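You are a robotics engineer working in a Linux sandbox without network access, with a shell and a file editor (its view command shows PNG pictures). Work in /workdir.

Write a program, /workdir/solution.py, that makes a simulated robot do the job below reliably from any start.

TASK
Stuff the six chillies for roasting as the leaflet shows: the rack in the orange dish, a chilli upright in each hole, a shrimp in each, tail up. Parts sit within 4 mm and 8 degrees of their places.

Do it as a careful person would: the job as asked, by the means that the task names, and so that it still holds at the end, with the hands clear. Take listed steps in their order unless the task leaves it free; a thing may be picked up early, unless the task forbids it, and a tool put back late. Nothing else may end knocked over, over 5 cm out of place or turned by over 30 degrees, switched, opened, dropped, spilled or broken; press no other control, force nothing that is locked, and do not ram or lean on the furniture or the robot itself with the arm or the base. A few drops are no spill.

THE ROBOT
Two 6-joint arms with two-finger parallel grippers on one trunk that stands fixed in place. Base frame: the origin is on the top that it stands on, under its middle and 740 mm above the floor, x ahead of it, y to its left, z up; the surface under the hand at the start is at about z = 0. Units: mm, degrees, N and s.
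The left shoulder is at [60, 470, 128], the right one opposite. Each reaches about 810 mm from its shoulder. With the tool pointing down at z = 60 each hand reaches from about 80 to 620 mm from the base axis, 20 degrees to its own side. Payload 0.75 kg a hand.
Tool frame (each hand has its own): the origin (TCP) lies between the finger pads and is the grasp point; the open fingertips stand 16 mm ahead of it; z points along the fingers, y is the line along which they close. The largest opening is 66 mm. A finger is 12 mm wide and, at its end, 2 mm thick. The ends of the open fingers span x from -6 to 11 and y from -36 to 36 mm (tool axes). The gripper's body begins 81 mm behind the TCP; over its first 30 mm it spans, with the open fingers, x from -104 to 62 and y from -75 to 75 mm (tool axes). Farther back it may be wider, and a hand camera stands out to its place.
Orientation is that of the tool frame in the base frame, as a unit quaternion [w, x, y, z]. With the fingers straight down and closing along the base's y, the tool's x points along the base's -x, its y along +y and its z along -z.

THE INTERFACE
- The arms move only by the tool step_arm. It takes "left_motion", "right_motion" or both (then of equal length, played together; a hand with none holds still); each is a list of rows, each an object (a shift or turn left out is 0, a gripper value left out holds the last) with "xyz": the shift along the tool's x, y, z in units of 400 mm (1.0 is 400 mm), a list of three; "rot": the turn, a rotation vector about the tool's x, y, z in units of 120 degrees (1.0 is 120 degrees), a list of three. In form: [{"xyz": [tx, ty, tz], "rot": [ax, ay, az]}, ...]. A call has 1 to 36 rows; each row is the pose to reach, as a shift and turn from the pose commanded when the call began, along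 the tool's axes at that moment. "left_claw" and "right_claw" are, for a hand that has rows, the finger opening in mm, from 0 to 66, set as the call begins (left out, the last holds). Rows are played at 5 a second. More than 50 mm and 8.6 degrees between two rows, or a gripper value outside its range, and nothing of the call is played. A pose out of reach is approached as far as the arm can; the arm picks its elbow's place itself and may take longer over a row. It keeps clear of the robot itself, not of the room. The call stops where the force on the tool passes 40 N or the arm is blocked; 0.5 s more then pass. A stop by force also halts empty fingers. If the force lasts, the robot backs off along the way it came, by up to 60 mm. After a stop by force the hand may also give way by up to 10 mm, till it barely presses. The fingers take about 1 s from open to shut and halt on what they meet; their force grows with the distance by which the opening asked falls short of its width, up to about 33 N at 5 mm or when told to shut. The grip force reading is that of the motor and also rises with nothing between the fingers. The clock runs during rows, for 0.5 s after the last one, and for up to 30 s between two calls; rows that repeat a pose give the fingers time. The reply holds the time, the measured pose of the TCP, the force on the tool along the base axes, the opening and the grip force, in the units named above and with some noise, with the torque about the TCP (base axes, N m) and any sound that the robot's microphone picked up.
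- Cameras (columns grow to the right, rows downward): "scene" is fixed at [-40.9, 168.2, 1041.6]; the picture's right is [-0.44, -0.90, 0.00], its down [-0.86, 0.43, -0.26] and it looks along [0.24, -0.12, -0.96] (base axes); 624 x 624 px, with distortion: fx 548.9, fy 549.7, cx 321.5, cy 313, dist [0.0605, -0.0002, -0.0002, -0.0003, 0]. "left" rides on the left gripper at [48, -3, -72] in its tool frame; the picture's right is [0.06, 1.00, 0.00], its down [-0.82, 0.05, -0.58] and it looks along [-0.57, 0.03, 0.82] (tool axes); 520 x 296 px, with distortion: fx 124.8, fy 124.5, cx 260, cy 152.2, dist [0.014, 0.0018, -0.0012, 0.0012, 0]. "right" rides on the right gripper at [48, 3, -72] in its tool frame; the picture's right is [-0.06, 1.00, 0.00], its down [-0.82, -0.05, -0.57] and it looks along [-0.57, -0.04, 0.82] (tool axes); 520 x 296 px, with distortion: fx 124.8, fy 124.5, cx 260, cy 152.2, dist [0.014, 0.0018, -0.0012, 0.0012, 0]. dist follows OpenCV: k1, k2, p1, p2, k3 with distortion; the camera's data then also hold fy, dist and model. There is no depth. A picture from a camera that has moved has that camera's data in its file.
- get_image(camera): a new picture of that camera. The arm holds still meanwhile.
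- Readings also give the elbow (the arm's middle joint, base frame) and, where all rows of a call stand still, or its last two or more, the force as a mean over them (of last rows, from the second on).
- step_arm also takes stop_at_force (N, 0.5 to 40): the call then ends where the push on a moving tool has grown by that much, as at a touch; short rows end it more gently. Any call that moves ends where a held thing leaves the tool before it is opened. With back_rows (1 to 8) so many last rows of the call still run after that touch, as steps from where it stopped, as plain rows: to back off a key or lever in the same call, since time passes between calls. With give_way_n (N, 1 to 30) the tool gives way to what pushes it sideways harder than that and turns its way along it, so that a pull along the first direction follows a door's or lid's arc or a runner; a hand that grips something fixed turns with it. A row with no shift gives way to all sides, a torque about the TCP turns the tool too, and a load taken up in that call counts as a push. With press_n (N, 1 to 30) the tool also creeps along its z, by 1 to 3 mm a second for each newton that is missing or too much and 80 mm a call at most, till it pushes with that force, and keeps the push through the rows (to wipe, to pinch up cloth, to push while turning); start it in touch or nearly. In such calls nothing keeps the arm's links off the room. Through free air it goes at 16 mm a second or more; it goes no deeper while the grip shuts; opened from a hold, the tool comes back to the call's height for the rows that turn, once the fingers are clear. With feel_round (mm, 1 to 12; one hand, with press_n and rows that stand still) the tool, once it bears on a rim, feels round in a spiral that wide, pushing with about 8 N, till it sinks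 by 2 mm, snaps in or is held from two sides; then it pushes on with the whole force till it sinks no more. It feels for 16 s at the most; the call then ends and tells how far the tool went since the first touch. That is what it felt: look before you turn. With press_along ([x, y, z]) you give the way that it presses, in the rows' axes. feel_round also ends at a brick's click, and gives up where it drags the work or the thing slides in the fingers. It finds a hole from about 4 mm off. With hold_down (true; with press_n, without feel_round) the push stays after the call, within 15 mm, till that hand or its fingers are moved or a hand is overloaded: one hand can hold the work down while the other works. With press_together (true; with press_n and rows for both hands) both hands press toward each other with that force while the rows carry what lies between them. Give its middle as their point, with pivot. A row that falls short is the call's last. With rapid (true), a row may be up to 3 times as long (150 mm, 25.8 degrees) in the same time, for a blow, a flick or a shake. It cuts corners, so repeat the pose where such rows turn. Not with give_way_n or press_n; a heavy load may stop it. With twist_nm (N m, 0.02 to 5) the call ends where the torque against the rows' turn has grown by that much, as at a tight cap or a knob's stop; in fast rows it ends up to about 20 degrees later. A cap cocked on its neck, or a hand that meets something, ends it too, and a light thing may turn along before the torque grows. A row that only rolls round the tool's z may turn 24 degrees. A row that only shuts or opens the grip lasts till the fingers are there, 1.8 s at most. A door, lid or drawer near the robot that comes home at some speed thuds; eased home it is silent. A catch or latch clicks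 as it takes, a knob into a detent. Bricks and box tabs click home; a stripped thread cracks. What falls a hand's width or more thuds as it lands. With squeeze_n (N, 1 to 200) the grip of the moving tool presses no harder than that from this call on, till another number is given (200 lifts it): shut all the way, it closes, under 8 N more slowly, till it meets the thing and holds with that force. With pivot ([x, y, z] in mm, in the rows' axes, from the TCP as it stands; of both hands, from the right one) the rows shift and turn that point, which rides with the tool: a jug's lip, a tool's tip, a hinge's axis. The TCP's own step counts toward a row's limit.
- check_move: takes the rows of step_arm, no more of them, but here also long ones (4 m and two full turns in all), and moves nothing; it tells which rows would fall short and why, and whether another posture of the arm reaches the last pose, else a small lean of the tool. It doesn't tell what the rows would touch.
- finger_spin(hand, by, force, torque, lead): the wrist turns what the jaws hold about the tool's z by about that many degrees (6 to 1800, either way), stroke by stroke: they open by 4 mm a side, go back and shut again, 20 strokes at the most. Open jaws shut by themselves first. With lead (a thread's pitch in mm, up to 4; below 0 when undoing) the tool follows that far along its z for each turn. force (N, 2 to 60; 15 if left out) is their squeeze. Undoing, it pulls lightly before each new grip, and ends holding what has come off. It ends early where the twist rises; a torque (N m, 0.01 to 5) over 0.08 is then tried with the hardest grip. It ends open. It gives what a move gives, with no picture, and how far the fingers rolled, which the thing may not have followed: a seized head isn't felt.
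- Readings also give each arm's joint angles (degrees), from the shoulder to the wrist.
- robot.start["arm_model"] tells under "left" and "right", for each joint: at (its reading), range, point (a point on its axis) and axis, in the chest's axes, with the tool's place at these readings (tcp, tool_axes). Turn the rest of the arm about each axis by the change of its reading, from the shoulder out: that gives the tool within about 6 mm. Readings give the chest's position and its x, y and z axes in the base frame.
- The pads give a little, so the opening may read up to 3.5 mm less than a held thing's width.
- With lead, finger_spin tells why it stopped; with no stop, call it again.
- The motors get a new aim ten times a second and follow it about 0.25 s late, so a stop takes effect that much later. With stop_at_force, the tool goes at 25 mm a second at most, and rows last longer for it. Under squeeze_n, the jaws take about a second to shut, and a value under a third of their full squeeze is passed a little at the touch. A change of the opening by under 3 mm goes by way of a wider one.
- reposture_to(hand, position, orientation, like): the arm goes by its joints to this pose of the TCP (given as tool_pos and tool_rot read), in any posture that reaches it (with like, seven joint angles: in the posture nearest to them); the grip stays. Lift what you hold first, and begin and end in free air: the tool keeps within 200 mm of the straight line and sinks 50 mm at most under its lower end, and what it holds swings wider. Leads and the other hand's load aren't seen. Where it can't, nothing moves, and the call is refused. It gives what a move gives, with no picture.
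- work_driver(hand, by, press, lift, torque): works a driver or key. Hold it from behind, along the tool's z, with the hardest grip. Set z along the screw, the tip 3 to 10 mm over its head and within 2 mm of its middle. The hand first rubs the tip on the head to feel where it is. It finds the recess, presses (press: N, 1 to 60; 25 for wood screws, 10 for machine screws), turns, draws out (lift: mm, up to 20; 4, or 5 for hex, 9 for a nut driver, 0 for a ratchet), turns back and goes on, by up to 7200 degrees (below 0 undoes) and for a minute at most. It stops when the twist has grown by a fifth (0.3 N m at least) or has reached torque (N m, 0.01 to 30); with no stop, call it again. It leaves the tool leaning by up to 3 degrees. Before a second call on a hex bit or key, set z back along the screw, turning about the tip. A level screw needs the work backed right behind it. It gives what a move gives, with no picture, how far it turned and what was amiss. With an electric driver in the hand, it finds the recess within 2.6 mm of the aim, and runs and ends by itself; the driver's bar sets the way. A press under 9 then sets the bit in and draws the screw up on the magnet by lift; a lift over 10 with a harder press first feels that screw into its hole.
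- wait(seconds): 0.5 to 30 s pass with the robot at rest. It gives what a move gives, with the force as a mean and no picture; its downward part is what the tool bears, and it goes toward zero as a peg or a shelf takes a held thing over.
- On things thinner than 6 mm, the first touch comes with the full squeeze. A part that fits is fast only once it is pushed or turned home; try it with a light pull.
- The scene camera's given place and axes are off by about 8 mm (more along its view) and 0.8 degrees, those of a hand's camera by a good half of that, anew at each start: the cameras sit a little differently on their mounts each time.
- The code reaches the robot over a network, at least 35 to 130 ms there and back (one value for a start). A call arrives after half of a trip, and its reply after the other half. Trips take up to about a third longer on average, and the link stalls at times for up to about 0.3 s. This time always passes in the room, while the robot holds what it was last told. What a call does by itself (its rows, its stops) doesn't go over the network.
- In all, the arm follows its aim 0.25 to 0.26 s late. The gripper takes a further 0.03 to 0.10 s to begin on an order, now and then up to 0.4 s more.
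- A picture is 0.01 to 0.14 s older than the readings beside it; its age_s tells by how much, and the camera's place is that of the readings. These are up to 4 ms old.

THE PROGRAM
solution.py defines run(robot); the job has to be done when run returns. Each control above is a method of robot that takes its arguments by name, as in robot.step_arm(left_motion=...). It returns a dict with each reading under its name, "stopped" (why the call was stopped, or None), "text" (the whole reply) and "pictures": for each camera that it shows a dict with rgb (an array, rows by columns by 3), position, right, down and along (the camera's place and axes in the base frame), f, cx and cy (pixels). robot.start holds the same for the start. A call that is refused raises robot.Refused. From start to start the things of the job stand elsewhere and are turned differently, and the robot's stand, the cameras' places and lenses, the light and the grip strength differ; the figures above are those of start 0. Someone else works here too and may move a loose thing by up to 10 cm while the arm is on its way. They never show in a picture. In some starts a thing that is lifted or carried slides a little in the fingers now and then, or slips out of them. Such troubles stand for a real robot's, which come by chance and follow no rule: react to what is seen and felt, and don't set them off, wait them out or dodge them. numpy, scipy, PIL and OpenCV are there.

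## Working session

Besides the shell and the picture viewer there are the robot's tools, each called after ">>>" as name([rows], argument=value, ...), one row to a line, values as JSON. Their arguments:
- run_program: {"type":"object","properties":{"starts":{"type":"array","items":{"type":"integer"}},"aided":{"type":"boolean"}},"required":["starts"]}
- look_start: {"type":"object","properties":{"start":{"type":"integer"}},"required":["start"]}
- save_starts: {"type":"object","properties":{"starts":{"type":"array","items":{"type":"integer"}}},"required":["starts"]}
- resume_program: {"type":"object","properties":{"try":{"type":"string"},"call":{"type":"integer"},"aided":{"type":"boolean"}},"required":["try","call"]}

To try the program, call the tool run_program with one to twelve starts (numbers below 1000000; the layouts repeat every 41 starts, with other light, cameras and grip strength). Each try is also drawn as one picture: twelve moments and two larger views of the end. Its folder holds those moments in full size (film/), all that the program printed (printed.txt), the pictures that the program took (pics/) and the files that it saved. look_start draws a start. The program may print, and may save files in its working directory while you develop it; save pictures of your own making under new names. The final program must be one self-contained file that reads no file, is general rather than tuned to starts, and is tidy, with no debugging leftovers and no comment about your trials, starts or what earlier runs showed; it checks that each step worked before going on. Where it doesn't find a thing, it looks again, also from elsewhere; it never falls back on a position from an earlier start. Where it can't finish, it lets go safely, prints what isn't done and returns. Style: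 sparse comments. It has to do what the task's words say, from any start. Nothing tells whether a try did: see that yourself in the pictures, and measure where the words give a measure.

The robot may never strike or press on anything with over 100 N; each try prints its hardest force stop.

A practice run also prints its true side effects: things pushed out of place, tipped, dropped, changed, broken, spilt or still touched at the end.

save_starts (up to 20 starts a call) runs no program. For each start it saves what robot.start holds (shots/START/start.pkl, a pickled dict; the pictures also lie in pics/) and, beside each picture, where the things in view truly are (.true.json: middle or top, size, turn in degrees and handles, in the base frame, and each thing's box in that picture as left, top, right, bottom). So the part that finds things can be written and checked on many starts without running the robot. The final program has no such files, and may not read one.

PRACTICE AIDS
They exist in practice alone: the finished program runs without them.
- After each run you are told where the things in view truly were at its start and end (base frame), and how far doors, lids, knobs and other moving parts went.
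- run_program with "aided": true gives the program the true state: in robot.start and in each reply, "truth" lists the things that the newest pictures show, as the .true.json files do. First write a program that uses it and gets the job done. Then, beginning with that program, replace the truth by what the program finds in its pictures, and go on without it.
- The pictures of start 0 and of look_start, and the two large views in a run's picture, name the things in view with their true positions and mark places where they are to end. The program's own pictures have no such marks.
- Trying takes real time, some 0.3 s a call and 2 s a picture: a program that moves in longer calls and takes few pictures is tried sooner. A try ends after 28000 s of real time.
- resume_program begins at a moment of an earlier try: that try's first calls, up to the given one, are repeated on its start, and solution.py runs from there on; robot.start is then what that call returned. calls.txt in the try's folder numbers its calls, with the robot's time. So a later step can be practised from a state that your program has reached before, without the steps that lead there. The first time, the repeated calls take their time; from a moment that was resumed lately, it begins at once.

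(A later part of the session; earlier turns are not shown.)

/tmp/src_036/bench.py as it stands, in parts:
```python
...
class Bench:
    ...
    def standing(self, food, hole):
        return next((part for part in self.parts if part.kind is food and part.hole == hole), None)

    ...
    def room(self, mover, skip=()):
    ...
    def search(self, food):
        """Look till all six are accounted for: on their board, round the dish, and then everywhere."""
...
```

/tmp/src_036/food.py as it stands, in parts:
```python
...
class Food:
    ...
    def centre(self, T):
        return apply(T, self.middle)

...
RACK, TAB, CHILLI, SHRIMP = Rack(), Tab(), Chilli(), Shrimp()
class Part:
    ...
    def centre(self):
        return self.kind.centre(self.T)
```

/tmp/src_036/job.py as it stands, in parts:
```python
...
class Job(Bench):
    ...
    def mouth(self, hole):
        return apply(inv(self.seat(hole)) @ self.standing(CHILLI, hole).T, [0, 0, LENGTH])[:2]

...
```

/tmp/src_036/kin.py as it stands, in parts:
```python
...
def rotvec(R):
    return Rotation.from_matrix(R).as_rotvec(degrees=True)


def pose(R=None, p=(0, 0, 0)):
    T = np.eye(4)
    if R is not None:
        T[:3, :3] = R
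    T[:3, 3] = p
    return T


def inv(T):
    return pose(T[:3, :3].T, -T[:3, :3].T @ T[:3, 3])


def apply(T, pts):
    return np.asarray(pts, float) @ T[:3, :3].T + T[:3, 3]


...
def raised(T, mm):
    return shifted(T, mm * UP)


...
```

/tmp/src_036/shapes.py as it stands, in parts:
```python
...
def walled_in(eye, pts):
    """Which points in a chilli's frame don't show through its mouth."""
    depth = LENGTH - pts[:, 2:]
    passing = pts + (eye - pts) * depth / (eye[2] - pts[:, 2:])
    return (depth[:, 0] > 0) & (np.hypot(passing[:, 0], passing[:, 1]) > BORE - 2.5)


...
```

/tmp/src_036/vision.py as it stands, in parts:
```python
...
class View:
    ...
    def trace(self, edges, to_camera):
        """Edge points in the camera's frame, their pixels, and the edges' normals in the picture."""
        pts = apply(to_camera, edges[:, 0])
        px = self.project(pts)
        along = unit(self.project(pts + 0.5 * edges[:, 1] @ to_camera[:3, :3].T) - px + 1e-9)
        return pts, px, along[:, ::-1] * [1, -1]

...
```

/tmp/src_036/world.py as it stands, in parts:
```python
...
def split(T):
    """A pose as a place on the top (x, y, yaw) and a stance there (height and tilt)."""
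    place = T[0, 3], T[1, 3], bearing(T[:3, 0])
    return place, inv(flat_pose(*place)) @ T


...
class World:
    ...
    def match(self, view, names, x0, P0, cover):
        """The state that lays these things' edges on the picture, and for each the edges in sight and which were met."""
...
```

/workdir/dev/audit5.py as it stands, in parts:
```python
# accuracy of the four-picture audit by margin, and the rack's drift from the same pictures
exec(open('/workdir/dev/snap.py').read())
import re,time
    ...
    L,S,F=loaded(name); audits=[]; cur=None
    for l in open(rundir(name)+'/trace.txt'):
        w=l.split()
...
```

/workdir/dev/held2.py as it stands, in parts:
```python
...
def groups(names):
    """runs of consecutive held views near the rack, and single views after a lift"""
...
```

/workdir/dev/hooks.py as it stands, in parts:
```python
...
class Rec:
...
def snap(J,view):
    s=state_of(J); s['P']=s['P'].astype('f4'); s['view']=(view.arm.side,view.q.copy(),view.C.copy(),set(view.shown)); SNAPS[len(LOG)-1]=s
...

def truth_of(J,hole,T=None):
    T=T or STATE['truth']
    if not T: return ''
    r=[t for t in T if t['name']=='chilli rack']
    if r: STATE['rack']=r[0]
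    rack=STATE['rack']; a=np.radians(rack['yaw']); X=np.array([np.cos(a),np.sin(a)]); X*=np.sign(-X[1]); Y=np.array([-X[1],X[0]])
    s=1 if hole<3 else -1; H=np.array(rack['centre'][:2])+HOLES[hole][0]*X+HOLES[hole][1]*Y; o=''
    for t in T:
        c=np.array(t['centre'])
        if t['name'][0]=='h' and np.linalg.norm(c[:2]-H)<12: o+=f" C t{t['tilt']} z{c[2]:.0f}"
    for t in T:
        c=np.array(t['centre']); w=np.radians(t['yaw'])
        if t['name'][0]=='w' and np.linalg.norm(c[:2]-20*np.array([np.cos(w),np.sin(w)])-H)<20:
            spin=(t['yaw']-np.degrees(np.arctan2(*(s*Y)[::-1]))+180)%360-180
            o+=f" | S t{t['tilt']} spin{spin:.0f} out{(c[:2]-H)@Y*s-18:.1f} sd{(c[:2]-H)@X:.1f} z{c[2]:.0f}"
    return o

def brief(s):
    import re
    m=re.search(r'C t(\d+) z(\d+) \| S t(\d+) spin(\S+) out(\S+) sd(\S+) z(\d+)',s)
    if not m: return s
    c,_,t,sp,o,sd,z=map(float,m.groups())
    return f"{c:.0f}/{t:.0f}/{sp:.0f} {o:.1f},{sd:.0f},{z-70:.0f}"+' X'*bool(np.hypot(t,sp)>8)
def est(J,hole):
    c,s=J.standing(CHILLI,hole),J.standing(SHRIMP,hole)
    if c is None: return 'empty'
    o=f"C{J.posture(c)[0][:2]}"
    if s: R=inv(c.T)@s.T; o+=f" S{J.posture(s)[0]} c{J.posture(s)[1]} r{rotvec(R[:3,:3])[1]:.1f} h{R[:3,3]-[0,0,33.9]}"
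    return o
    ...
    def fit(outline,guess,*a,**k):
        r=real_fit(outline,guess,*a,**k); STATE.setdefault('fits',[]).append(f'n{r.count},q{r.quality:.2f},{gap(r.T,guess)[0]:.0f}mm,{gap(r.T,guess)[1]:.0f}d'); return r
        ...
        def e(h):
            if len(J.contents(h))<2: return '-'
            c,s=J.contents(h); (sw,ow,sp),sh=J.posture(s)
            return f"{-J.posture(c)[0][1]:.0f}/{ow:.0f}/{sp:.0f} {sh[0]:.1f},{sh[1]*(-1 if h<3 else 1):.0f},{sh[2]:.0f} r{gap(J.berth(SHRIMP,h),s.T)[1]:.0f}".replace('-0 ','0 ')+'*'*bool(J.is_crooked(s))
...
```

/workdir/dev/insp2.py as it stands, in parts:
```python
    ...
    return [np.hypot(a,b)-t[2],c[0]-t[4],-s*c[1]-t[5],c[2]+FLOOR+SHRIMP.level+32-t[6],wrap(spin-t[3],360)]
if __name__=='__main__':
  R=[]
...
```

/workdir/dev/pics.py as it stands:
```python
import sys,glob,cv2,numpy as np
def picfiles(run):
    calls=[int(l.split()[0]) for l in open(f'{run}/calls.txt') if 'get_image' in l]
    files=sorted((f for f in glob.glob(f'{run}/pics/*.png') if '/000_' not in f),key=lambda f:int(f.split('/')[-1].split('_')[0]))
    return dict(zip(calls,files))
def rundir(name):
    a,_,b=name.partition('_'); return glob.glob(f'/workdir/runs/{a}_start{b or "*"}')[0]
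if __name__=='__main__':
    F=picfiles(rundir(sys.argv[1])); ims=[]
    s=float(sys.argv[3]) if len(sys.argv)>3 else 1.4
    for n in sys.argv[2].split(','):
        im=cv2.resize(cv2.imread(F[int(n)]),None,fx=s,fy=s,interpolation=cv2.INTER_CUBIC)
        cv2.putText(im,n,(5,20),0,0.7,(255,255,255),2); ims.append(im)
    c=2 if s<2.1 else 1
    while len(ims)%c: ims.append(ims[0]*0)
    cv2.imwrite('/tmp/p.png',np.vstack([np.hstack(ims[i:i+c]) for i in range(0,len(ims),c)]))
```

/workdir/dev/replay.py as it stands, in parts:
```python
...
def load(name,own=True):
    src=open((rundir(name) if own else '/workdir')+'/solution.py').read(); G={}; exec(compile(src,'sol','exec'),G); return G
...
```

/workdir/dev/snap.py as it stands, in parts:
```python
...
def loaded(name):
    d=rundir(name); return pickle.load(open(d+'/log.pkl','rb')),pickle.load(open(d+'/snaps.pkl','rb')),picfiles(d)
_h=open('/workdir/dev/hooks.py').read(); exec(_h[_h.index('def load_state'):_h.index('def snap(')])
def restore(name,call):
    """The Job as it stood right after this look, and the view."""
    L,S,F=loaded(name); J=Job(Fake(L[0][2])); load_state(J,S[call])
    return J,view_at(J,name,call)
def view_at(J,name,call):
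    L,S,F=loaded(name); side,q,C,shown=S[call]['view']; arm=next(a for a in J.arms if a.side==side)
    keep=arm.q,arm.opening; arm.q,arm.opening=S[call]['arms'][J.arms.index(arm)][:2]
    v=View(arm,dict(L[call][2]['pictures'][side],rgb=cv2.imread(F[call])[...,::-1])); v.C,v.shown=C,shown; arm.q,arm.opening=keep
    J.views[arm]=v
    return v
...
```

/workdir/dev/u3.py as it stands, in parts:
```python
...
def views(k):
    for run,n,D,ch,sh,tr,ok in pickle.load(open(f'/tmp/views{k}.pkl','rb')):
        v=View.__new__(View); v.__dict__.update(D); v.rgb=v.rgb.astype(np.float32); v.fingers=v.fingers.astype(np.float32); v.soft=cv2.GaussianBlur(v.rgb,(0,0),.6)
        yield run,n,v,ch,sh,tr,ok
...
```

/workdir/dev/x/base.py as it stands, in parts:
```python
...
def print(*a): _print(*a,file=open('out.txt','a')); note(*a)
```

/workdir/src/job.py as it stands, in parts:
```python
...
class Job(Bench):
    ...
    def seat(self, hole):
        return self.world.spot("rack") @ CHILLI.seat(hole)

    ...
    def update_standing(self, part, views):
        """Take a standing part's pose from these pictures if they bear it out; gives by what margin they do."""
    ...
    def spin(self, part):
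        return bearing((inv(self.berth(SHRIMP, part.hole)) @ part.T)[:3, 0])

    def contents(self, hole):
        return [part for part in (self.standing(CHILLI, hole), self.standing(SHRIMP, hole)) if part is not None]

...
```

```bash
cd /workdir; export OMP_NUM_THREADS=1; cat dev/audit5.py | head -40; cat > dev/lean.py <<'EOF'
import sys,re,glob,os
exec(open('/workdir/dev/snap.py').read())
h=open('/workdir/dev/hooks.py').read(); STATE={'truth':None}
exec(h[h.index('def truth_of'):h.index('def est(')])
def audits(n):
    L,S,F=loaded(n); tr=open(rundir(n)+'/trace.txt').read().split('\n')
    for l in tr:
        if re.match(r' *\d+ +\d+s +audit',l):
            k=int(l.split()[0]); ks=[j for j in sorted(S) if j>k][:4]
            if len(ks)==4 and ks[-1]-k<12: yield ks
def truth(n,k,hh):
    m=re.search(r'C t(\d+) z(\d+) \| S t(\d+) spin(\S+) out(\S+) sd(\S+) z(\d+)',truth_of(None,hh,loaded(n)[0][k][2]['truth']))
    return None if not m else np.array(list(map(float,m.groups())))
def refit(J,part,views,zs,it=3,ls=4,lift=0.6,level=20):
    chilli=J.standing(CHILLI,part.hole); room=J.room(views[0].arm,[part,chilli]); T=part.T; seat=J.seat(part.hole)
    def hides(eye,pts): return room.hides(eye,pts)|walled_in(*(apply(inv(chilli.T),p) for p in (eye,pts)))
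    for i in range(it):
        if zs<1.5: T=raised(T,SHRIMP.level+lift-(inv(seat)@T)[2,3])
        f=fit(SHRIMP,T,T@pose(None,[0,0,level]),1.5*np.array([3.5,ls,6,1.5,1.5,zs]),[(v,hides) for v in views],False); T=f.T
    return T,f.quality
if __name__=='__main__':
  rows=[]
  for n in sys.argv[2:]:
    for ks in list(audits(n))[1:4]:
        J,v=restore(n,ks[-1]); views=[view_at(J,n,k) for k in ks]
        for hh in range(6):
            t=truth(n,ks[-1],hh)
            if t is None or len(J.contents(hh))<2: continue
            c,s=J.contents(hh); J.update_standing(c,views); J.update_standing(s,views); r=[hh,*t,*J.mouth(hh)] if hasattr(J,'mouth') else [hh,*t,*apply(inv(J.seat(hh))@c.T,[0,0,72])[:2]]
            for T in [s.T]+[refit(J,s,views,*a)[0] for a in ((2,4,8),(0.2,3,8),(0.5,3,8,0.6,35))]:
                l=inv(J.seat(hh))@T; r+=[*rotvec(l[:3,:3]),*(SHRIMP.centre(l)-[18,0,65.9]),*(l[:3,3]-[0,0,33.9])]
            rows.append(r)
  np.save(sys.argv[1],np.array(rows))
EOF
(python3 dev/lean.py /tmp/l1.npy 037_50 037_53 037_54 & python3 dev/lean.py /tmp/l2.npy 037_55 037_56 037_57; wait); cat > /tmp/l.py <<'EOF'
import numpy as np
np.set_printoptions(precision=1,suppress=True,linewidth=200)
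R=np.vstack([np.load('/tmp/l1.npy'),np.load('/tmp/l2.npy')]); hh,C,cz,t,sp,out,sd,z=R[:,:8].T
m=(np.abs(sd)<1.6)&(out>=4); print(len(R),m.sum())
for v in range(4):
    E=R[:,10+9*v:19+9*v]; e=E[m,1]-t[m]
    print(v,'lean err %.1f+-%.1f slope %.2f'%(e.mean(),e.std(),np.polyfit(t[m],E[m,1],1)[0]),'out %.2f+-%.2f'%((E[:,3]-out).mean(),(E[:,3]-out).std()),'sd %.2f'%(E[:,4]*np.where(hh<3,-1,1)-sd).std(),'z %.2f+-%.2f'%((E[:,5]-z+70).mean(),(E[:,5]-z+70).std()),'spin %.1f'%(E[:,2]-sp).std(),'foot z %.1f+-%.1f'%(E[:,8].mean(),E[:,8].std()))
print('z vs tilt',np.polyfit(t[m],z[m]-70,1))
for c in range(0,6): k=m&(C==c); print(c,k.sum(),R[k,8].mean().round(1),R[k,8].std().round(1),out[k].mean().round(1))
EOF
python3 /tmp/l.py
```

```text
# accuracy of the four-picture audit by margin, and the rack's drift from the same pictures
exec(open('/workdir/dev/snap.py').read())
import re,time
exec(_h[_h.index('def truth_of'):_h.index('def est(')]); STATE={}
def nums(s):
    m=re.search(r'C t(\d+) z(\d+) \| S t(\d+) spin(\S+) out(\S+) sd(\S+) z(\d+)',s); return m and [float(x) for x in m.groups()]
res=[]; dr=[]
for name in sys.argv[1:]:
    L,S,F=loaded(name); audits=[]; cur=None
    for l in open(rundir(name)+'/trace.txt'):
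        w=l.split()
        if len(w)<3 or not w[0].isdigit(): continue
        if w[2]=='audit': cur={}; audits.append(cur)
        elif w[2] in('fill','nestle','set_right'): cur=None
        elif cur is not None and w[2]=='inspect': h=int(w[3]); cur[h]=[]
        elif cur is not None and w[2]=='look': cur[h].append(int(w[0]))
    for A in audits:
        if len(A)<6 or min(map(len,A.values()))<2: continue
        cs=[A[0][0],A[2][1],A[3][1],A[5][0]]
        J,_=restore(name,A[0][0]); vs=[view_at(J,name,c) for c in cs]
        J.world.keep(S[cs[-1]]['x'].copy(),S[cs[-1]]['P'].astype(float))
        dish=raised(J.world.spot('rack'),-FLOOR); T=L[cs[-1]][2]['truth']
        f=J.measure(Handle,dish,dish,[0.01,0.01,2,3,3,0.01],vs,['dish',*J.arms])
        r,d=[next((t for t in T if t['name']==n),None) for n in('chilli rack','roasting dish')]
        if r and d: dr.append([f.quality,f.count,*((dish[:2,3]-f.T[:2,3])-(np.subtract(r['centre'],d['centre'])[:2])),wrap(bearing(dish[:3,0])-bearing(f.T[:3,0])-(r['yaw']-d['yaw']),180)])
        for h in range(6):
            parts=[J.standing(f,h) for f in(CHILLI,SHRIMP)]
            if None in parts: continue
            t0=time.process_time(); m=[J.update_standing(p,vs) for p in parts]; dt=time.process_time()-t0
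            a=nums(truth_of(None,h,T))
            if not a: continue
            (sw,ow,sp),sh=J.posture(parts[1]); c=J.posture(parts[0])[0]
            res.append([m[1],m[0],sh[0]-a[4],sh[1]*(-1 if h<3 else 1)-a[5],sh[2]+69.9-a[6],sp-a[3],np.hypot(sw,ow)-a[2],dt])
np.set_printoptions(precision=2,suppress=True,linewidth=200)
r=np.array(res)
for lo,hi in((-1,0),(0,.05),(.05,.08),(.08,.11),(.11,.15),(.15,1)):
    v=r[(r[:,0]>lo)&(r[:,0]<=hi)]
    if len(v): print(lo,hi,len(v),v.mean(0),v.std(0)[2:])
d=np.array(dr); print(len(d),d.mean(0),d.std(0),d.min(0))
108 64
0 lean err -1.4+-1.5 slope 0.71 out 0.00+-0.85 sd 0.75 z 0.03+-0.60 spin 1.2 foot z 0.1+-0.7
1 lean err -1.4+-1.6 slope 0.75 out 0.00+-1.04 sd 0.79 z 0.02+-0.61 spin 1.3 foot z 0.1+-0.8
2 lean err -0.6+-1.2 slope 0.83 out -0.09+-1.03 sd 0.77 z 0.24+-0.49 spin 1.3 foot z 0.6+-0.1
3 lean err -0.9+-1.3 slope 0.81 out -0.07+-1.09 sd 0.77 z 0.15+-0.53 spin 1.2 foot z 0.4+-0.2
z vs tilt [-0.3  0.2]
0 29 1.7 0.4 5.7
1 28 2.1 0.3 5.6
2 2 2.3 0.3 5.4
3 3 2.5 0.4 6.1
4 1 3.3 0.0 5.7
5 1 4.1 0.0 7.1
```

```bash
cd /workdir; wc -l src/*.py dev/*.py; cat dev/build.sh; ls /tmp/src_036 /tmp/src_035; ls runs | tail -12
```

```text
   193 src/arm.py
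   310 src/bench.py
   128 src/food.py
   713 src/job.py
   154 src/kin.py
   140 src/plan.py
    79 src/room.py
   169 src/shapes.py
   241 src/vision.py
   247 src/world.py
    55 dev/aid.py
    35 dev/audit4.py
    39 dev/audit5.py
    72 dev/ba.py
    76 dev/ba2.py
    25 dev/blame.py
    12 dev/brief.py
    31 dev/creep.py
    33 dev/e1.py
    17 dev/e10.py
    23 dev/e11.py
    21 dev/e12.py
    40 dev/e2.py
    33 dev/e3.py
    25 dev/e4.py
    53 dev/e5.py
    42 dev/e6.py
    13 dev/e7.py
    61 dev/e8.py
    50 dev/e9.py
    36 dev/ep.py
    29 dev/errfit.py
    36 dev/errmodel.py
    45 dev/events.py
    49 dev/exp_prod.py
    56 dev/exp_prod2.py
    49 dev/explore_base.py
    39 dev/feas.py
    70 dev/fingerfit.py
    11 dev/fric.py
    35 dev/held.py
    34 dev/held2.py
    28 dev/hist.py
   184 dev/hooks.py
    13 dev/insp.py
    34 dev/insp2.py
    13 dev/layouts.py
    33 dev/lean.py
    33 dev/lib.py
    27 dev/lib2.py
    18 dev/mock.py
    11 dev/mont.py
    12 dev/pair.py
    16 dev/pics.py
    26 dev/rackmove.py
    11 dev/rackwalk.py
    21 dev/rel.py
    36 dev/replay.py
    21 dev/snap.py
    19 dev/stand_data.py
    10 dev/steps.py
     6 dev/sub.py
    11 dev/t.py
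    27 dev/t1.py
    24 dev/t2.py
    31 dev/t3.py
    29 dev/t4.py
    25 dev/t5.py
    27 dev/t6.py
    41 dev/t7.py
    16 dev/u1.py
    35 dev/u2.py
    34 dev/u3.py
    20 dev/u4.py
     9 dev/u5.py
    11 dev/u6.py
    14 dev/u7.py
    27 dev/u8.py
     9 dev/v0.py
    14 dev/v1.py
    18 dev/v2.py
    26 dev/v3.py
    11 dev/v4.py
    11 dev/w1.py
     8 dev/w2.py
    32 dev/when.py
    14 dev/y1.py
    23 dev/y2.py
    15 dev/y3.py
     6 dev/y4.py
    17 dev/y5.py
    19 dev/y6.py
    24 dev/y7.py
    17 dev/y8.py
     9 dev/y9.py
    10 dev/z1.py
    30 dev/z2.py
     7 dev/z3.py
    20 dev/z4.py
    13 dev/z4b.py
     3 dev/z5.py
    16 dev/z5b.py
    15 dev/z6.py
     5 dev/z6b.py
    44 dev/z7.py
    15 dev/z8.py
    14 dev/z9.py
    20 dev/za.py
    14 dev/zb.py
    20 dev/zc.py
    26 dev/zd.py
  5117 total
#!/bin/bash
cd /workdir; (cd src; cat kin.py arm.py room.py vision.py shapes.py world.py food.py plan.py bench.py job.py) > solution.py; [ $# -gt 0 ] && cat "$@" >> solution.py; python3 -m py_compile solution.py
/tmp/src_035:
arm.py
bench.py
food.py
job.py
kin.py
plan.py
room.py
shapes.py
vision.py
world.py

/tmp/src_036:
arm.py
bench.py
food.py
job.py
kin.py
plan.py
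room.py
shapes.py
vision.py
world.py
035_start42
035_start43
036_start44
036_start45
036_start46
036_start48
037_start50
037_start53
037_start54
037_start55
037_start56
037_start57
```

```bash
cd /workdir; cat /tmp/src_036/job.py
```

```text
# --------------------------------------------------------------------- job

HOVER = 48.0
# A shrimp leans on its chilli's rim by the weight of its tail, and so is straight when the chilli leans inward.
# The rack stops that lean with the mouth TIPPED mm from the middle.
LEAN, TIPPED = 5.0, 4.4
SQUEEZE = 3
Plan = namedtuple("Plan", "score arm part grip how")
Stop = namedtuple("Stop", "score hole spin drop")


def about(point, turn):
    return pose(None, point) @ pose(rot(turn)) @ pose(None, -np.asarray(point, float))


def rocking(mouth):
    """A seated chilli rocks about its waist; its mouth tells how far."""
    return np.degrees(np.cross(UP, [*mouth, 0]) / (LENGTH - WAIST))


def likelier(narrow, wide):
    return wide if wide.quality > narrow.quality + 0.08 else narrow


def best(plans, what):
    plan = max(plans, key=lambda plan: plan.score, default=None)
    if plan is None or plan.score == -np.inf:
        raise Setback("no way to " + what)
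    return plan


class Job(Bench):
    def __init__(self, robot):
        super().__init__(robot)
        self.kept, self.unchecked = set(), set()
        self.drift = pose()

    def holder(self):
        return next((arm for arm in self.arms if arm.held is not None), None)

    def is_open(self, food, hole):
        return self.standing(food, hole) is None and (food is CHILLI or self.standing(CHILLI, hole) is not None)

    def room_for(self, *parts):
        return self.room(None, [*parts, *self.arms, *(arm.held for arm in self.arms)])

    def close_on(self, arm, part, grip, hold, refresh):
        """Come down on a part, looking on the way, and grip it. `grip` is the tool's pose in its frame."""
        self.make_way(arm)
        self.open_wide(arm)
        entry = backed(grip, 14) if hold.aside else grip
        self.travel(arm, arm.solve(raised(part.T @ entry, HOVER), 1.0))
        refresh(self.look(arm))
        arm.grip(hold.opening, rows=2)
        self.reach(arm, raised(part.T @ entry, 0 if hold.aside else 20), within=2.0, point=pad(hold.depth))
        miss = self.reach(arm, part.T @ grip, 7, 1.2, pad(hold.depth))
        if np.linalg.norm(miss) > 4.5:
            raise Setback(f"the fingers didn't get round the {part.kind.name}")
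        if not hold.width[0] < arm.grip(0, hold.squeeze, rows=7) < hold.width[1]:
            arm.grip(hold.opening)
            raise Setback(f"the fingers missed the {part.kind.name}")
        off_centre = (inv(arm.T) @ part.T @ grip @ [*pad(hold.depth), 1])[1]
        part.put(shifted(part.T, -off_centre * arm.T[:3, 1]), lambda: arm.T)
        arm.held, arm.load, part.hole, part.hold = part, part.kind.mass, None, hold

    def see_rack(self, view):
        if "rack" not in view.shown:
            self.doubted.add("rack")
            raise Setback("the rack isn't where it was")

    def measure_held(self, *views):
        """See how the part sits in the fingers; False while in doubt. One picture alone isn't believed on a long slide."""
        part = views[0].arm.held
        sights, pivot = [(view.from_hand(), Room().hides) for view in views], pose(None, pad(part.hold.depth))
        narrow, wide = (fit(part.kind, part.local, pivot, spread, sights, filled=False) for spread in ([2, 3, 2, 1.2, 0.6, 1.2], [2, 14, 2, 6, 0.6, 6]))
        found = likelier(narrow, wide)
        if found.quality < 0.85 - 0.11 * len(views) or len(views) == 1 and found is wide and gap(narrow.T, wide.T)[0] > 3:
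            return False
        part.local = found.T
        return True

    def study_held(self, arm, poses):
        """Look at the held part from these poses of the tool, till it is plain how it sits."""
        views = []
        for T in poses:
            if T is not None:
                q = arm.solve(T, 1.0)
                if q is None:
                    continue
                self.travel(arm, q)
            views.append(self.look(arm))
            if self.measure_held(*views):
                return True
        return False

    def let_go(self, arm, carrier):
        part = arm.held
        part.put(part.T, self.carrier(carrier))
        arm.held, arm.load = None, 0.0
        arm.grip(part.hold.release)
        return part

    def withdraw(self, arm, back=35.0):
        for mm, up in ((back, 30), (back, 10), (0, 45), (back / 2, 10), (0, 20)):
            T = backed(arm.T, mm)
            first, second = arm.line(T), arm.line(raised(T, up), start=T)
            if first and second:
                return self.check(arm, arm.follow(first + second))

    # The rack

    def rack_ends(self, rack, dish):
        return min((dish @ pose(rot([0, 0, turn])) for turn in (0, 180)), key=lambda T: gap(rack, T)[1])

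    def plan_rack(self):
        rack, dish = self.world.spot("rack"), raised(self.world.spot("dish"), FLOOR)
        goal, room = self.rack_ends(rack, dish), self.room_for("rack", "dish")
        stops = [rack, raised(rack, HOVER), raised(blend(rack, goal, 0.5), HOVER), raised(goal, HOVER), goal]
        plans = []
        for arm, (lean, grip) in product(self.arms, top_grips(RACK.top)):
            score = ease(arm, room, [T @ grip for T in stops], 48, 100) - abs(lean) / 2
            if score > -np.inf:
                spare = SHOULDER_NM - arm.chain.weight(arm.solve(rack @ grip), RACK.mass)[1]
                plans.append(Plan(score + 30 * min(spare - 0.6, 0), arm, None, grip, None))
        return best(plans, "carry the rack")

    def lift_rack(self):
        self.confirm(self.nearer_arm(self.world.spot("rack")[:3, 3]), *{"rack", "dish"} & (self.world.known | {"rack"}))
        plan = self.plan_rack()
        arm, rack = plan.arm, Part(RACK, self.carrier("rack"), self.world.spot("rack"))
        self.close_on(arm, rack, plan.grip, RACK.top, self.see_rack)
        self.parts.append(rack)
        self.world.known.discard("rack")
        self.seated = self.fallen = False
        self.reach(arm, raised(arm.T, HOVER), free=False)
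        return arm

    def over(self, arm, T, height):
        """The tool's pose with the held rack this high over T."""
        return raised(self.rack_ends(arm.held.T, T), height) @ inv(arm.held.local)

    def bring_rack(self, arm):
        """Hold the rack over the dish. It hides the dish from its own hand, so the other hand looks."""
        other = self.other(arm)
        self.measure_held(self.look(arm))
        for _ in range(4):
            if "dish" not in self.world.known - self.doubted:
                before = self.world.spot("dish")
                self.hold_aside(arm, before[:3, 3])
                self.locate("dish")
                unmoved = gap(before, self.world.spot("dish"))[0] < 5
            else:
                unmoved = False
            dish = self.world.spot("dish")
            self.make_way(arm)
            self.travel(arm, arm.solve(self.over(arm, dish, FLOOR + HOVER), 1.0))
            room, away = self.free_space(other), bearing(dish[:3, 3] - other.chain.shoulder)
            around = (gaze(other, room, self.balls(other), dish[:3, 3], distance, away + turn + 180, away + turn, slant, 15)
                      for distance, turn, slant in product((230, 290), (-45, -20, 0, 20, 45), (40, 55)))
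            if unmoved or self.peer(other, "dish", around, 3):
                return self.make_way(arm)
            self.doubted.add("dish")
        raise Setback("the dish doesn't stay in its place")

    def hold_aside(self, arm, spot):
        self.make_way(arm)
        room, balls, plans = self.free_space(arm), self.balls(arm), []
        for way, far in product(range(0, 360, 30), (130, 180)):
            q = arm.solve(pose(arm.T[:3, :3], spot * [1, 1, 0] + far * heading(way) + (DECK + HOVER + 15) * UP))
            if q is not None and clearance(arm, room, q, balls) > 15:
                seen = np.linalg.norm(arm.tool(q)[:3, 3] - self.other(arm).chain.shoulder)
                plans.append(Plan(far / 10 + seen / 30 - strain(q), arm, None, None, q))
        self.travel(arm, best(plans, "hold the rack aside").how)

    def lower_rack(self, arm):
        """Set the rack into the dish. An end that catches on the rim tilts it, and the aim is shifted away from that end."""
        rack, aim = arm.held, np.zeros(3)

        def tool(height):
            return self.over(arm, shifted(self.world.spot("dish"), aim), FLOOR + height)

        for _ in range(4):
            if not self.study_held(arm, [None, tool(HOVER + 20), tool(HOVER + 40)]):
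                raise Setback("the rack isn't seen in the fingers")
            self.reach(arm, tool(32), 15, 1.0, free=False)
            self.reach(arm, tool(9), 5, free=False)
            self.study_held(arm, [None, None])
            slope = rack.T[:3, 2] * [1, 1, 0]
            if np.linalg.norm(slope) < 0.05 and rack.T[2, 3] < FLOOR + 16:
                break
            aim += 20 * slope
            self.reach(arm, raised(arm.T, 30), free=False)
        else:
            raise Setback("the rack doesn't go into the dish")
        self.reach(arm, tool(2.5), 3, 0.9, free=False)
        self.parts.remove(self.let_go(arm, "dish"))
        outward = np.sign(rack.T[0, 1])
        self.world.put_into("rack", "dish", flat_pose(*rack.T[:2, 3], bearing(outward * rack.T[:3, 0]), FLOOR))
        self.world.loosen("rack", 2.5, 1.5)
        self.world.known.discard("dish")
        self.seated = True
        self.withdraw(arm, 30)

    def rack_misfit(self):
        """How far the rack is from the dish's middle, judged by the handles from both ends."""
        self.confirm(self.nearer_arm(self.world.spot("rack")[:3, 3]), "rack")
        views = []
        for turn in (0, 35, -35):
            for end in (1, -1):
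                target = apply(self.world.spot("rack"), [end * 70, 0, DECK])
                arm, toward = self.nearer_arm(apply(self.world.spot("rack"), [end * 400, 0, 0])), bearing(-end * self.world.spot("rack")[:3, 0]) + turn
                view = self.glance(arm, target, 170, toward + 180, toward, 25, 18)
                if view is not None and "rack" in view.shown:
                    views.append(view)
            if not views:
                self.doubted.add("rack")
                raise Setback("the rack isn't seen")
            dish = raised(self.world.spot("rack"), -FLOOR)
            found = self.measure(Handle, dish, dish, [0.01, 0.01, 2, 3, 3, 0.01], views, ["dish", *self.arms])
            if found.quality > 0.45 and found.count > 20:
                self.world.put_into("dish", "rack", found.T)
                self.world.known.discard("dish")
                self.drift = inv(found.T) @ dish
                return np.linalg.norm(apply(self.drift, HOLES) - HOLES, axis=1).max()
        self.drift = pose()
        return np.inf

    def nudge_rack(self):
        """Slide the rack to the dish's middle by the tab at the end that is farther off."""
        home = inv(self.drift)
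        end = max((pose(None, [x, 0, 0]) for x in (92, -92)), key=lambda end: gap(end, home @ end)[0])
        tab = Part(TAB, self.carrier("rack"), self.world.spot("rack") @ end)
        arm, _ = self.regrip(tab, [(0, None, [])])
        self.parts.append(tab)
        self.unchecked.update(part.hole for part in self.parts if part.kind is SHRIMP and part.hole is not None)
        goal = self.world.spot("rack") @ home
        self.reach(arm, goal @ end @ inv(tab.local), 1.5, 0.6, pad(TAB.top.depth), free=False)
        self.world.put_into("rack", "rack", goal)
        self.drop_tab(arm)

    def drop_tab(self, arm):
        self.parts.remove(self.let_go(arm, "rack"))
        self.world.loosen("rack", 1.5, 1.0)
        self.withdraw(arm)

    def seat_rack(self, allowed):
        """See that the rack sits within so many mm of the dish's middle."""
        for turn in range(7):
            misfit = self.rack_misfit() if self.seated else np.inf
            if misfit < allowed + 0.15 * turn:
                return
            if misfit < 7:
                self.nudge_rack()
            elif all(part.hole is None for part in self.parts):
                arm = self.holder() or self.lift_rack()
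                self.bring_rack(arm)
                self.lower_rack(arm)
            else:
                break
        raise Setback("the rack isn't seen to sit in the middle of the dish")

    # Planning for chillies and shrimps

    def seat(self, hole):
        return self.world.spot("rack") @ CHILLI.seat(hole)

    def berth(self, food, hole, spin=0.0):
        """Where a part is to be let down to."""
        if food is CHILLI:
            return self.seat(hole) @ about([0, 0, WAIST], [0, -LEAN, 0]) @ pose(rot([0, 0, spin]))
        return self.standing(CHILLI, hole).T @ pose(rot([0, 0, spin]), [0, 0, food.level])

    def perch(self, hole, spin=0.0):
        """A shrimp's pose just over its chilli's floor; with the head a little outward it comes to lean less."""
        return self.berth(SHRIMP, hole, spin) @ pose(rot([0, 2, 0]), [2.2, 0, 1.2])

    def clasp(self, column, turn, lean, mouths, gap):
        """The tool's pose and opening with a fingertip in each of two facing mouths, this far from their inner rims."""
        far, near = (apply(self.seat(hole), [x - BORE + gap, y, LENGTH - 5.5]) for hole, (x, y) in zip((column, column + 3), mouths))
        return tool_at(tool_axes(bearing(far - near) + turn, lean), (far + near) / 2, 0), np.linalg.norm(far - near)

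    def stops(self, arm, room, food, hole, grip, hold, drops):
        """The turns about the upright with which a part can be let into a hole; a shrimp's right turn is much preferred."""
        for spin in range(0, 360, 10) if hold is not food.top else [0]:
            T, cost = self.berth(food, hole, spin), 0
            if food is SHRIMP and spin:
                cost = 25 if room.gaps(placed(T @ pose(rot([0, 10, 0])), food.balls[-4:])).min() > 3 else np.inf
            above = ease(arm, room, [raised(T, HOVER) @ grip], hold.release) - cost
            for drop in drops if above > -np.inf else []:
                P = raised(T, drop) @ grip
                yield Stop(above + ease(arm, room, [P, backed(P, 35)], hold.release) - drop + drops[0], hole, spin, drop)

    def best_stop(self, arm, room, food, hole, grip, hold, drops):
        """Where to stand a part first: a shrimp may be moved on from another chilli of the row."""
        stop = max([Stop(-np.inf, hole, 0, 0), *self.stops(arm, room, food, hole, grip, hold, drops)])
        if food is SHRIMP and hold is not food.top and stop.score < -45:
            for other in range(6):
                if other != hole and other // 3 == hole // 3 and self.is_open(food, other):
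                    stop = max([stop, *(s._replace(score=min(s.score, -30) - 15) for s in self.stops(arm, room, food, other, grip, hold, drops))])
        return stop

    def fetches(self, food, T, around, hole, ends):
        """The ways to take a part that lies at T to a hole; `ends` remembers how each would end."""
        for arm, hold in product(self.arms, food.sides):
            for key, grip in side_grips(hold, T, hold.leans).items():
< truncated lines 308-457 >
... grip, 2, 0.8, tip, free=False)
        self.release(arm, hole)

    def lean_chilli(self, hole, mouth):
        self.standing(CHILLI, hole).put(self.seat(hole) @ about([0, 0, WAIST], rocking(mouth)))

    def mouth(self, hole):
        return apply(inv(self.seat(hole)) @ self.standing(CHILLI, hole).T, [0, 0, LENGTH])[:2]

    def sight_mouths(self, arm, *holes):
        view = self.look(arm)
        for hole in holes:
            mouth = find_mouth(view, self.seat(hole))
            if mouth is not None:
                self.lean_chilli(hole, mouth)
        return np.array([self.mouth(hole) for hole in holes])

    def plan_clasp(self, column):
        room, plans = self.room_for(*self.contents(column), *self.contents(column + 3)), []
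        for arm, turn, lean in product(self.arms, (90, -90), range(-20, 21, 5)):
            T, _ = self.clasp(column, turn, lean, np.zeros((2, 2)), 0)
            score = ease(arm, room, [raised(T, HOVER), T], 44) - abs(lean) / 2 - 12 * (arm in self.parked)
            if score > -np.inf:
                plans.append(Plan(score - np.abs(arm.solve(T) - arm.q).max() / 20, arm, None, None, (turn, lean)))
        return best(plans, "reach into two chillies")

    def draw_together(self, column):
        """Tip two facing chillies inward by their inner rims. The two pushes cancel, so the loose rack stays put."""
        _, arm, _, _, how = self.plan_clasp(column)
        holes = column, column + 3
        self.make_way(arm)
        self.travel(arm, arm.solve(raised(self.clasp(column, *how, np.zeros((2, 2)), 0)[0], HOVER - 2), 1.0))
        mouths = self.sight_mouths(arm, *holes)
        self.see_rack(self.views[arm])
        self.unchecked.update(holes)
        entry, opening = self.clasp(column, *how, mouths, 4)
        middle, shut = self.clasp(column, *how, [[-TIPPED, 0]] * 2, 1.3)
        arm.grip(opening, rows=1)
        self.reach(arm, raised(entry, 13), 18, 1.2, pad(0))
        if self.reach(arm, entry, 7, 1.5, pad(0), free=False)[2] > 3:
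            raise Setback("the fingers didn't get into the chillies")
        lopsided = abs(mouths[0, 0] - mouths[1, 0])
        if lopsided > 3:
            arm.grip(shut + lopsided + 1, SQUEEZE, rows=1)
        self.check(arm, arm.settle(middle, 0.7, pad(0)))
        arm.grip(shut - 3, SQUEEZE, rows=3)
        mouths = self.sight_mouths(arm, *holes)
        arm.grip(arm.opening + 5, rows=1)
        self.reach(arm, raised(arm.T, HOVER - 2), 16)
        if mouths[:, 0].max() > -2:
            raise Setback("the chillies didn't follow the fingers")

    def nestle(self, hole):
        """Turn a shrimp's tail outward and stand it on its head."""
        part = self.standing(SHRIMP, hole)
        arm, (poses, spin) = self.regrip(part, list(self.turns(part)))
        grip, head = inv(part.local), part.local[:3, 3]
        self.reach(arm, poses[0] @ grip, 6, 1.5, head)
        path = [arm.solve(T @ grip, 1.0) for T in poses[1:]]
        if any(q is None for q in path):
            raise Setback(f"the {arm.side} arm doesn't reach")
        self.check(arm, arm.follow(path))
        self.sight_mouths(arm, hole)
        T = self.perch(hole, spin)
        self.reach(arm, T @ pose(None, [-0.7, 0, 2.5]) @ grip, 6, 1.0, head)
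        self.reach(arm, T @ grip, 2, 1.0, head, free=False)
        self.release(arm, hole, spin)

    def lift_out(self, part, hole):
        T = self.berth(SHRIMP, hole)
        arm, _ = self.regrip(part, [(0, None, [raised(T, HOVER), T])])
        self.reach(arm, raised(arm.T, HOVER))

    # Checking

    def measure_standing(self, part, views):
        level, spread = (WAIST, [3, 3, 0.01, 1, 1, 1.2]) if part.kind is CHILLI else (20, [3.5, 4, 6, 1.5, 1.5, 2])
        chilli, pivot = self.standing(CHILLI, part.hole), pose(None, [0, 0, level])
        room = self.room(views[0].arm, [part, chilli])

        def hides(eye, pts):
            return room.hides(eye, pts) | (part is not chilli and walled_in(*(apply(inv(chilli.T), p) for p in (eye, pts))))

        guesses, fits = [(part.T, 1), (part.T, 2.5)], []
        if part.kind is SHRIMP:
            upright = raised(self.berth(SHRIMP, part.hole, self.spin(part)), 1.5)
            guesses += [(upright @ pose(rot(11 * heading(way))), 1.3) for way in range(0, 360, 45)]
            guesses += [(upright @ pose(rot([0, 0, spin]) @ rot([0, 7, 0])), 2) for spin in range(30, 360, 30)]
        for T, wide in guesses:
            for search, scale in ((True, wide), (False, 1.5), (False, 1.5)):
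                found = fit(part.kind, T, T @ pivot, scale * np.array(spread), [(view, hides) for view in views], search)
                T = found.T
            fits.append(found)
            if max(found.quality for found in fits) > (0.78 if len(fits) < 10 else 0.7):
                break
        return max(fits, key=lambda found: found.quality)

    def update_standing(self, part, views):
        """Take a standing part's pose from these pictures if they bear it out; gives by what margin they do."""
        found = self.measure_standing(part, views)
        if found.quality > part.kind.standing_bar:
            part.put(found.T)
            mouth = apply(inv(self.seat(part.hole)) @ part.T, [0, 0, LENGTH])
            if part.kind is CHILLI and mouth[2] < LENGTH + 2:
                self.lean_chilli(part.hole, mouth[:2])
        return found.quality - part.kind.standing_bar

    def spin(self, part):
        return bearing((inv(self.berth(SHRIMP, part.hole)) @ part.T)[:3, 0])

    def contents(self, hole):
        return [part for part in (self.standing(CHILLI, hole), self.standing(SHRIMP, hole)) if part is not None]

    def views_of(self, wishes):
        """Pictures of the rack, each of a hole from a side and at a slant."""
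        arm = next((arm for arm in self.arms if arm not in self.parked), self.nearer_arm(self.world.spot("rack")[:3, 3]))
        self.confirm(arm, "rack")
        for hole, turn, slant in wishes:
            target = apply(self.world.spot("rack"), HOLES[hole] + [0, 0, 30])
            toward = bearing(target - arm.chain.shoulder) + turn
            view = self.glance(arm, target, 140, toward + 180, toward, slant, 13)
            if view is not None and "rack" in view.shown:
                yield view

    def inspect(self, hole):
        """Measure what stands in a hole, from two sides or more."""
        parts, views, margins = self.contents(hole), [], []
        for view in self.views_of((hole, turn, slant) for turn, slant in ((-50, 40), (50, 40), (0, 10), (-90, 25), (90, 25))):
            views.append(view)
            if len(views) > 2 or len(views) == 2 and angle(*(view.C[:3, 3] - raised(self.seat(hole), LENGTH)[:3, 3] for view in views)) > 25:
                margins = [self.update_standing(part, views) for part in parts]
                if min(margins, default=1) > (0.11 if len(views) == 2 else 0):
                    break
        if parts and not margins:
            self.doubted.add("rack")
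            raise Setback("the rack isn't seen")
        self.unchecked.discard(hole)
        if parts and margins[-1] <= 0:
            self.parts.remove(parts[-1])
            raise Setback(f"the {parts[-1].kind.name} doesn't stand in its place")

    def audit(self):
        """Measure what stands in all holes; one that stays in doubt gets pictures of its own."""
        views = list(self.views_of(((0, -50, 40), (5, -50, 40), (2, 50, 40), (3, 50, 40))))
        self.unchecked = {hole for hole in range(6)
                          if len(views) < 3 or min((self.update_standing(part, views) for part in self.contents(hole)), default=1) < 0.06}
        while self.unchecked:
            self.inspect(min(self.unchecked))

    def recall(self, food):
        """A part that lies nowhere may stand in the rack after all."""
        for hole in range(6):
            if self.count(food) < 6 and self.is_open(food, hole):
                self.parts.append(Part(food, pose, pose()))
                self.place(self.parts[-1], hole)
                with suppress(Setback):
                    self.inspect(hole)

    def posture(self, part, move=pose()):
        """A standing part's turn (sideways, outward, round the upright) and the shift of its middle, against its place."""
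        local = inv(part.kind.seat(part.hole)) @ move @ part.local
        return rotvec(local[:3, :3]), part.kind.centre(local) - part.kind.middle

    def is_crooked(self, part, slack=0.0, move=pose()):
        turn, shift = self.posture(part, move)
        if part.kind is CHILLI:
            return shift[2] > (1.5 if self.standing(SHRIMP, part.hole) is None else 3.2)
        off = max(np.linalg.norm(shift), np.linalg.norm(self.posture(part, self.drift @ move)[1]) - 0.5)
        return np.linalg.norm(turn) > 7 + slack or off > 3.2 + slack

    def sits_badly(self, hole, slack):
        """Whether a shrimp is askew in its chilli, or would be off its place even with the chilli tipped inward."""
        chilli, shrimp = self.contents(hole)
        tipped = CHILLI.seat(hole) @ about([0, 0, WAIST], rocking([-TIPPED, self.mouth(hole)[1] / 2]))
        return gap(self.berth(SHRIMP, hole), shrimp.T)[1] > 7.5 + 5 * slack or self.is_crooked(shrimp, slack, tipped @ inv(chilli.local))

    # The order of the work

    def fill(self, food, hole):
        """Get a part to stand in a hole, a shrimp with its tail outward."""
        for _ in range(16):
            part = self.standing(food, hole)
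            stray = next((part for part in self.parts if part.kind is SHRIMP and part.hole is not None and part not in self.kept), None)
            if self.holder() is not None:
                self.deliver(self.holder(), hole)
            elif self.unchecked:
                self.inspect(min(self.unchecked))
            elif food is SHRIMP and self.standing(CHILLI, hole) is None:
                return
            elif part is None:
                self.lift_out(stray, hole) if food is SHRIMP and stray else self.fetch(food, hole)
            elif food is CHILLI and self.is_crooked(part) and self.standing(SHRIMP, hole) is None:
                self.straighten(hole)
            elif food is SHRIMP and abs(self.spin(part)) > 12:
                self.nestle(hole)
            else:
                return self.kept.add(part)
        raise Setback(f"the {food.name} doesn't get into its place")

    def set_right(self, slack):
        """Act on what the last audit found. The chillies slowly give way to the tails' weight, so they are tipped last."""
        for food, hole in product((CHILLI, SHRIMP), range(6)):
            if self.is_open(food, hole) or food is CHILLI and len(self.contents(hole)) == 1:
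                self.persist(self.fill, food, hole, tries=2)
        for hole in range(6):
            if len(self.contents(hole)) == 2 and self.sits_badly(hole, slack):
                self.persist(self.nestle, hole, tries=1)
                if self.holder() is not None:
                    self.persist(self.fill, SHRIMP, hole, tries=2)
        centred = self.persist(self.seat_rack, 1.8 + slack, tries=2)
        for column in (1, 0, 2):
            if self.standing(CHILLI, column) and self.standing(CHILLI, column + 3):
                self.persist(self.draw_together, column, tries=2)
        return centred

    def faults(self, slack):
        for food, hole in product((CHILLI, SHRIMP), range(6)):
            part = self.standing(food, hole)
            if part is None:
                yield f"the {food.name} of hole {hole + 1} is missing"
            elif self.is_crooked(part, slack) or food is SHRIMP and self.sits_badly(hole, slack):
                yield f"the {food.name} of hole {hole + 1} is crooked"

    def recover(self):
        for arm in self.arms:
            with suppress(Setback, self.robot.Refused):
                if arm.held is not None and arm.held.kind is TAB:
                    self.drop_tab(arm)
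                if clearance(arm, self.room(arm, [arm.held]), arm.q, self.balls(arm)) < 12 or arm.held is None and arm.T[2, 3] < 100:
                    self.withdraw(arm, 0 if arm.held else 35)

    def set_down(self, arm):
        """Be rid of a held part: on its board if that can be done, else just over what lies under it."""
        part = arm.held
        if isinstance(part.kind, Food):
            with suppress(Setback):
                return self.lay_down(arm, next((hole for hole in range(6) if self.standing(CHILLI, hole)), 0) if part.kind is SHRIMP else 0)
        if arm.held is part:
            room, balls = self.room(arm, [part]), self.balls(arm)
            drop = next(mm for mm in range(0, 900, 2) if room.gaps(placed(raised(arm.T, -mm), balls)).min() < 2)
            with suppress(Setback):
                self.reach(arm, raised(arm.T, -drop), 5, free=False)
            if arm.held is part:
                self.lose(arm)
            self.withdraw(arm)

    def persist(self, step, *details, tries=5):
        for _ in range(tries):
            try:
                step(*details)
                return True
            except (Setback, self.robot.Refused) as why:
                print(f"Setback: {why}.")
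                self.recover()
        if self.holder() is not None:
            with suppress(Setback, self.robot.Refused):
                self.set_down(self.holder())
        return False

    def order(self, food):
        """The far row first; in each row, first the hole farthest from where the parts lie."""
        holes, board = apply(self.world.spot("rack"), HOLES), self.world.spot(food.board)[:3, 3]
        return sorted(range(6), key=lambda hole: (hole // 3, -np.linalg.norm(holes[hole] - board)))

    def work(self):
        """Do the job; returns what isn't done."""
        if not self.persist(self.survey, tries=2):
            return ["the things weren't all found, so nothing was begun"]
        for food in (CHILLI, SHRIMP):
            self.persist(self.search, food)
        if not self.persist(self.seat_rack, 2.5):
            return ["the rack isn't in the dish, and no chilli or shrimp is in place"]
        for hole in self.order(CHILLI):
            self.persist(self.fill, CHILLI, hole)
        self.persist(self.seat_rack, 1.4, tries=2)
        for hole in self.order(SHRIMP):
            self.persist(self.fill, SHRIMP, hole)
        centred = False
        for turn in range(13):
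            slack = min(0.1 * max(turn - 1, 0), 0.4)
            checked = self.persist(self.audit, tries=3)
            left = list(self.faults(slack)) + ["the rack isn't seen to be centred"] * (not centred) + ["the holes aren't all checked"] * (not checked)
            if not left or turn == 12:
                return left
            centred = self.set_right(slack)


def run(robot):
    job = Job(robot)
    left = job.work()
    for arm in job.arms:
        job.persist(job.park, arm, tries=2)
    print("Not done: " + "; ".join(left) + "." if left else "All six chillies are stuffed.")
```

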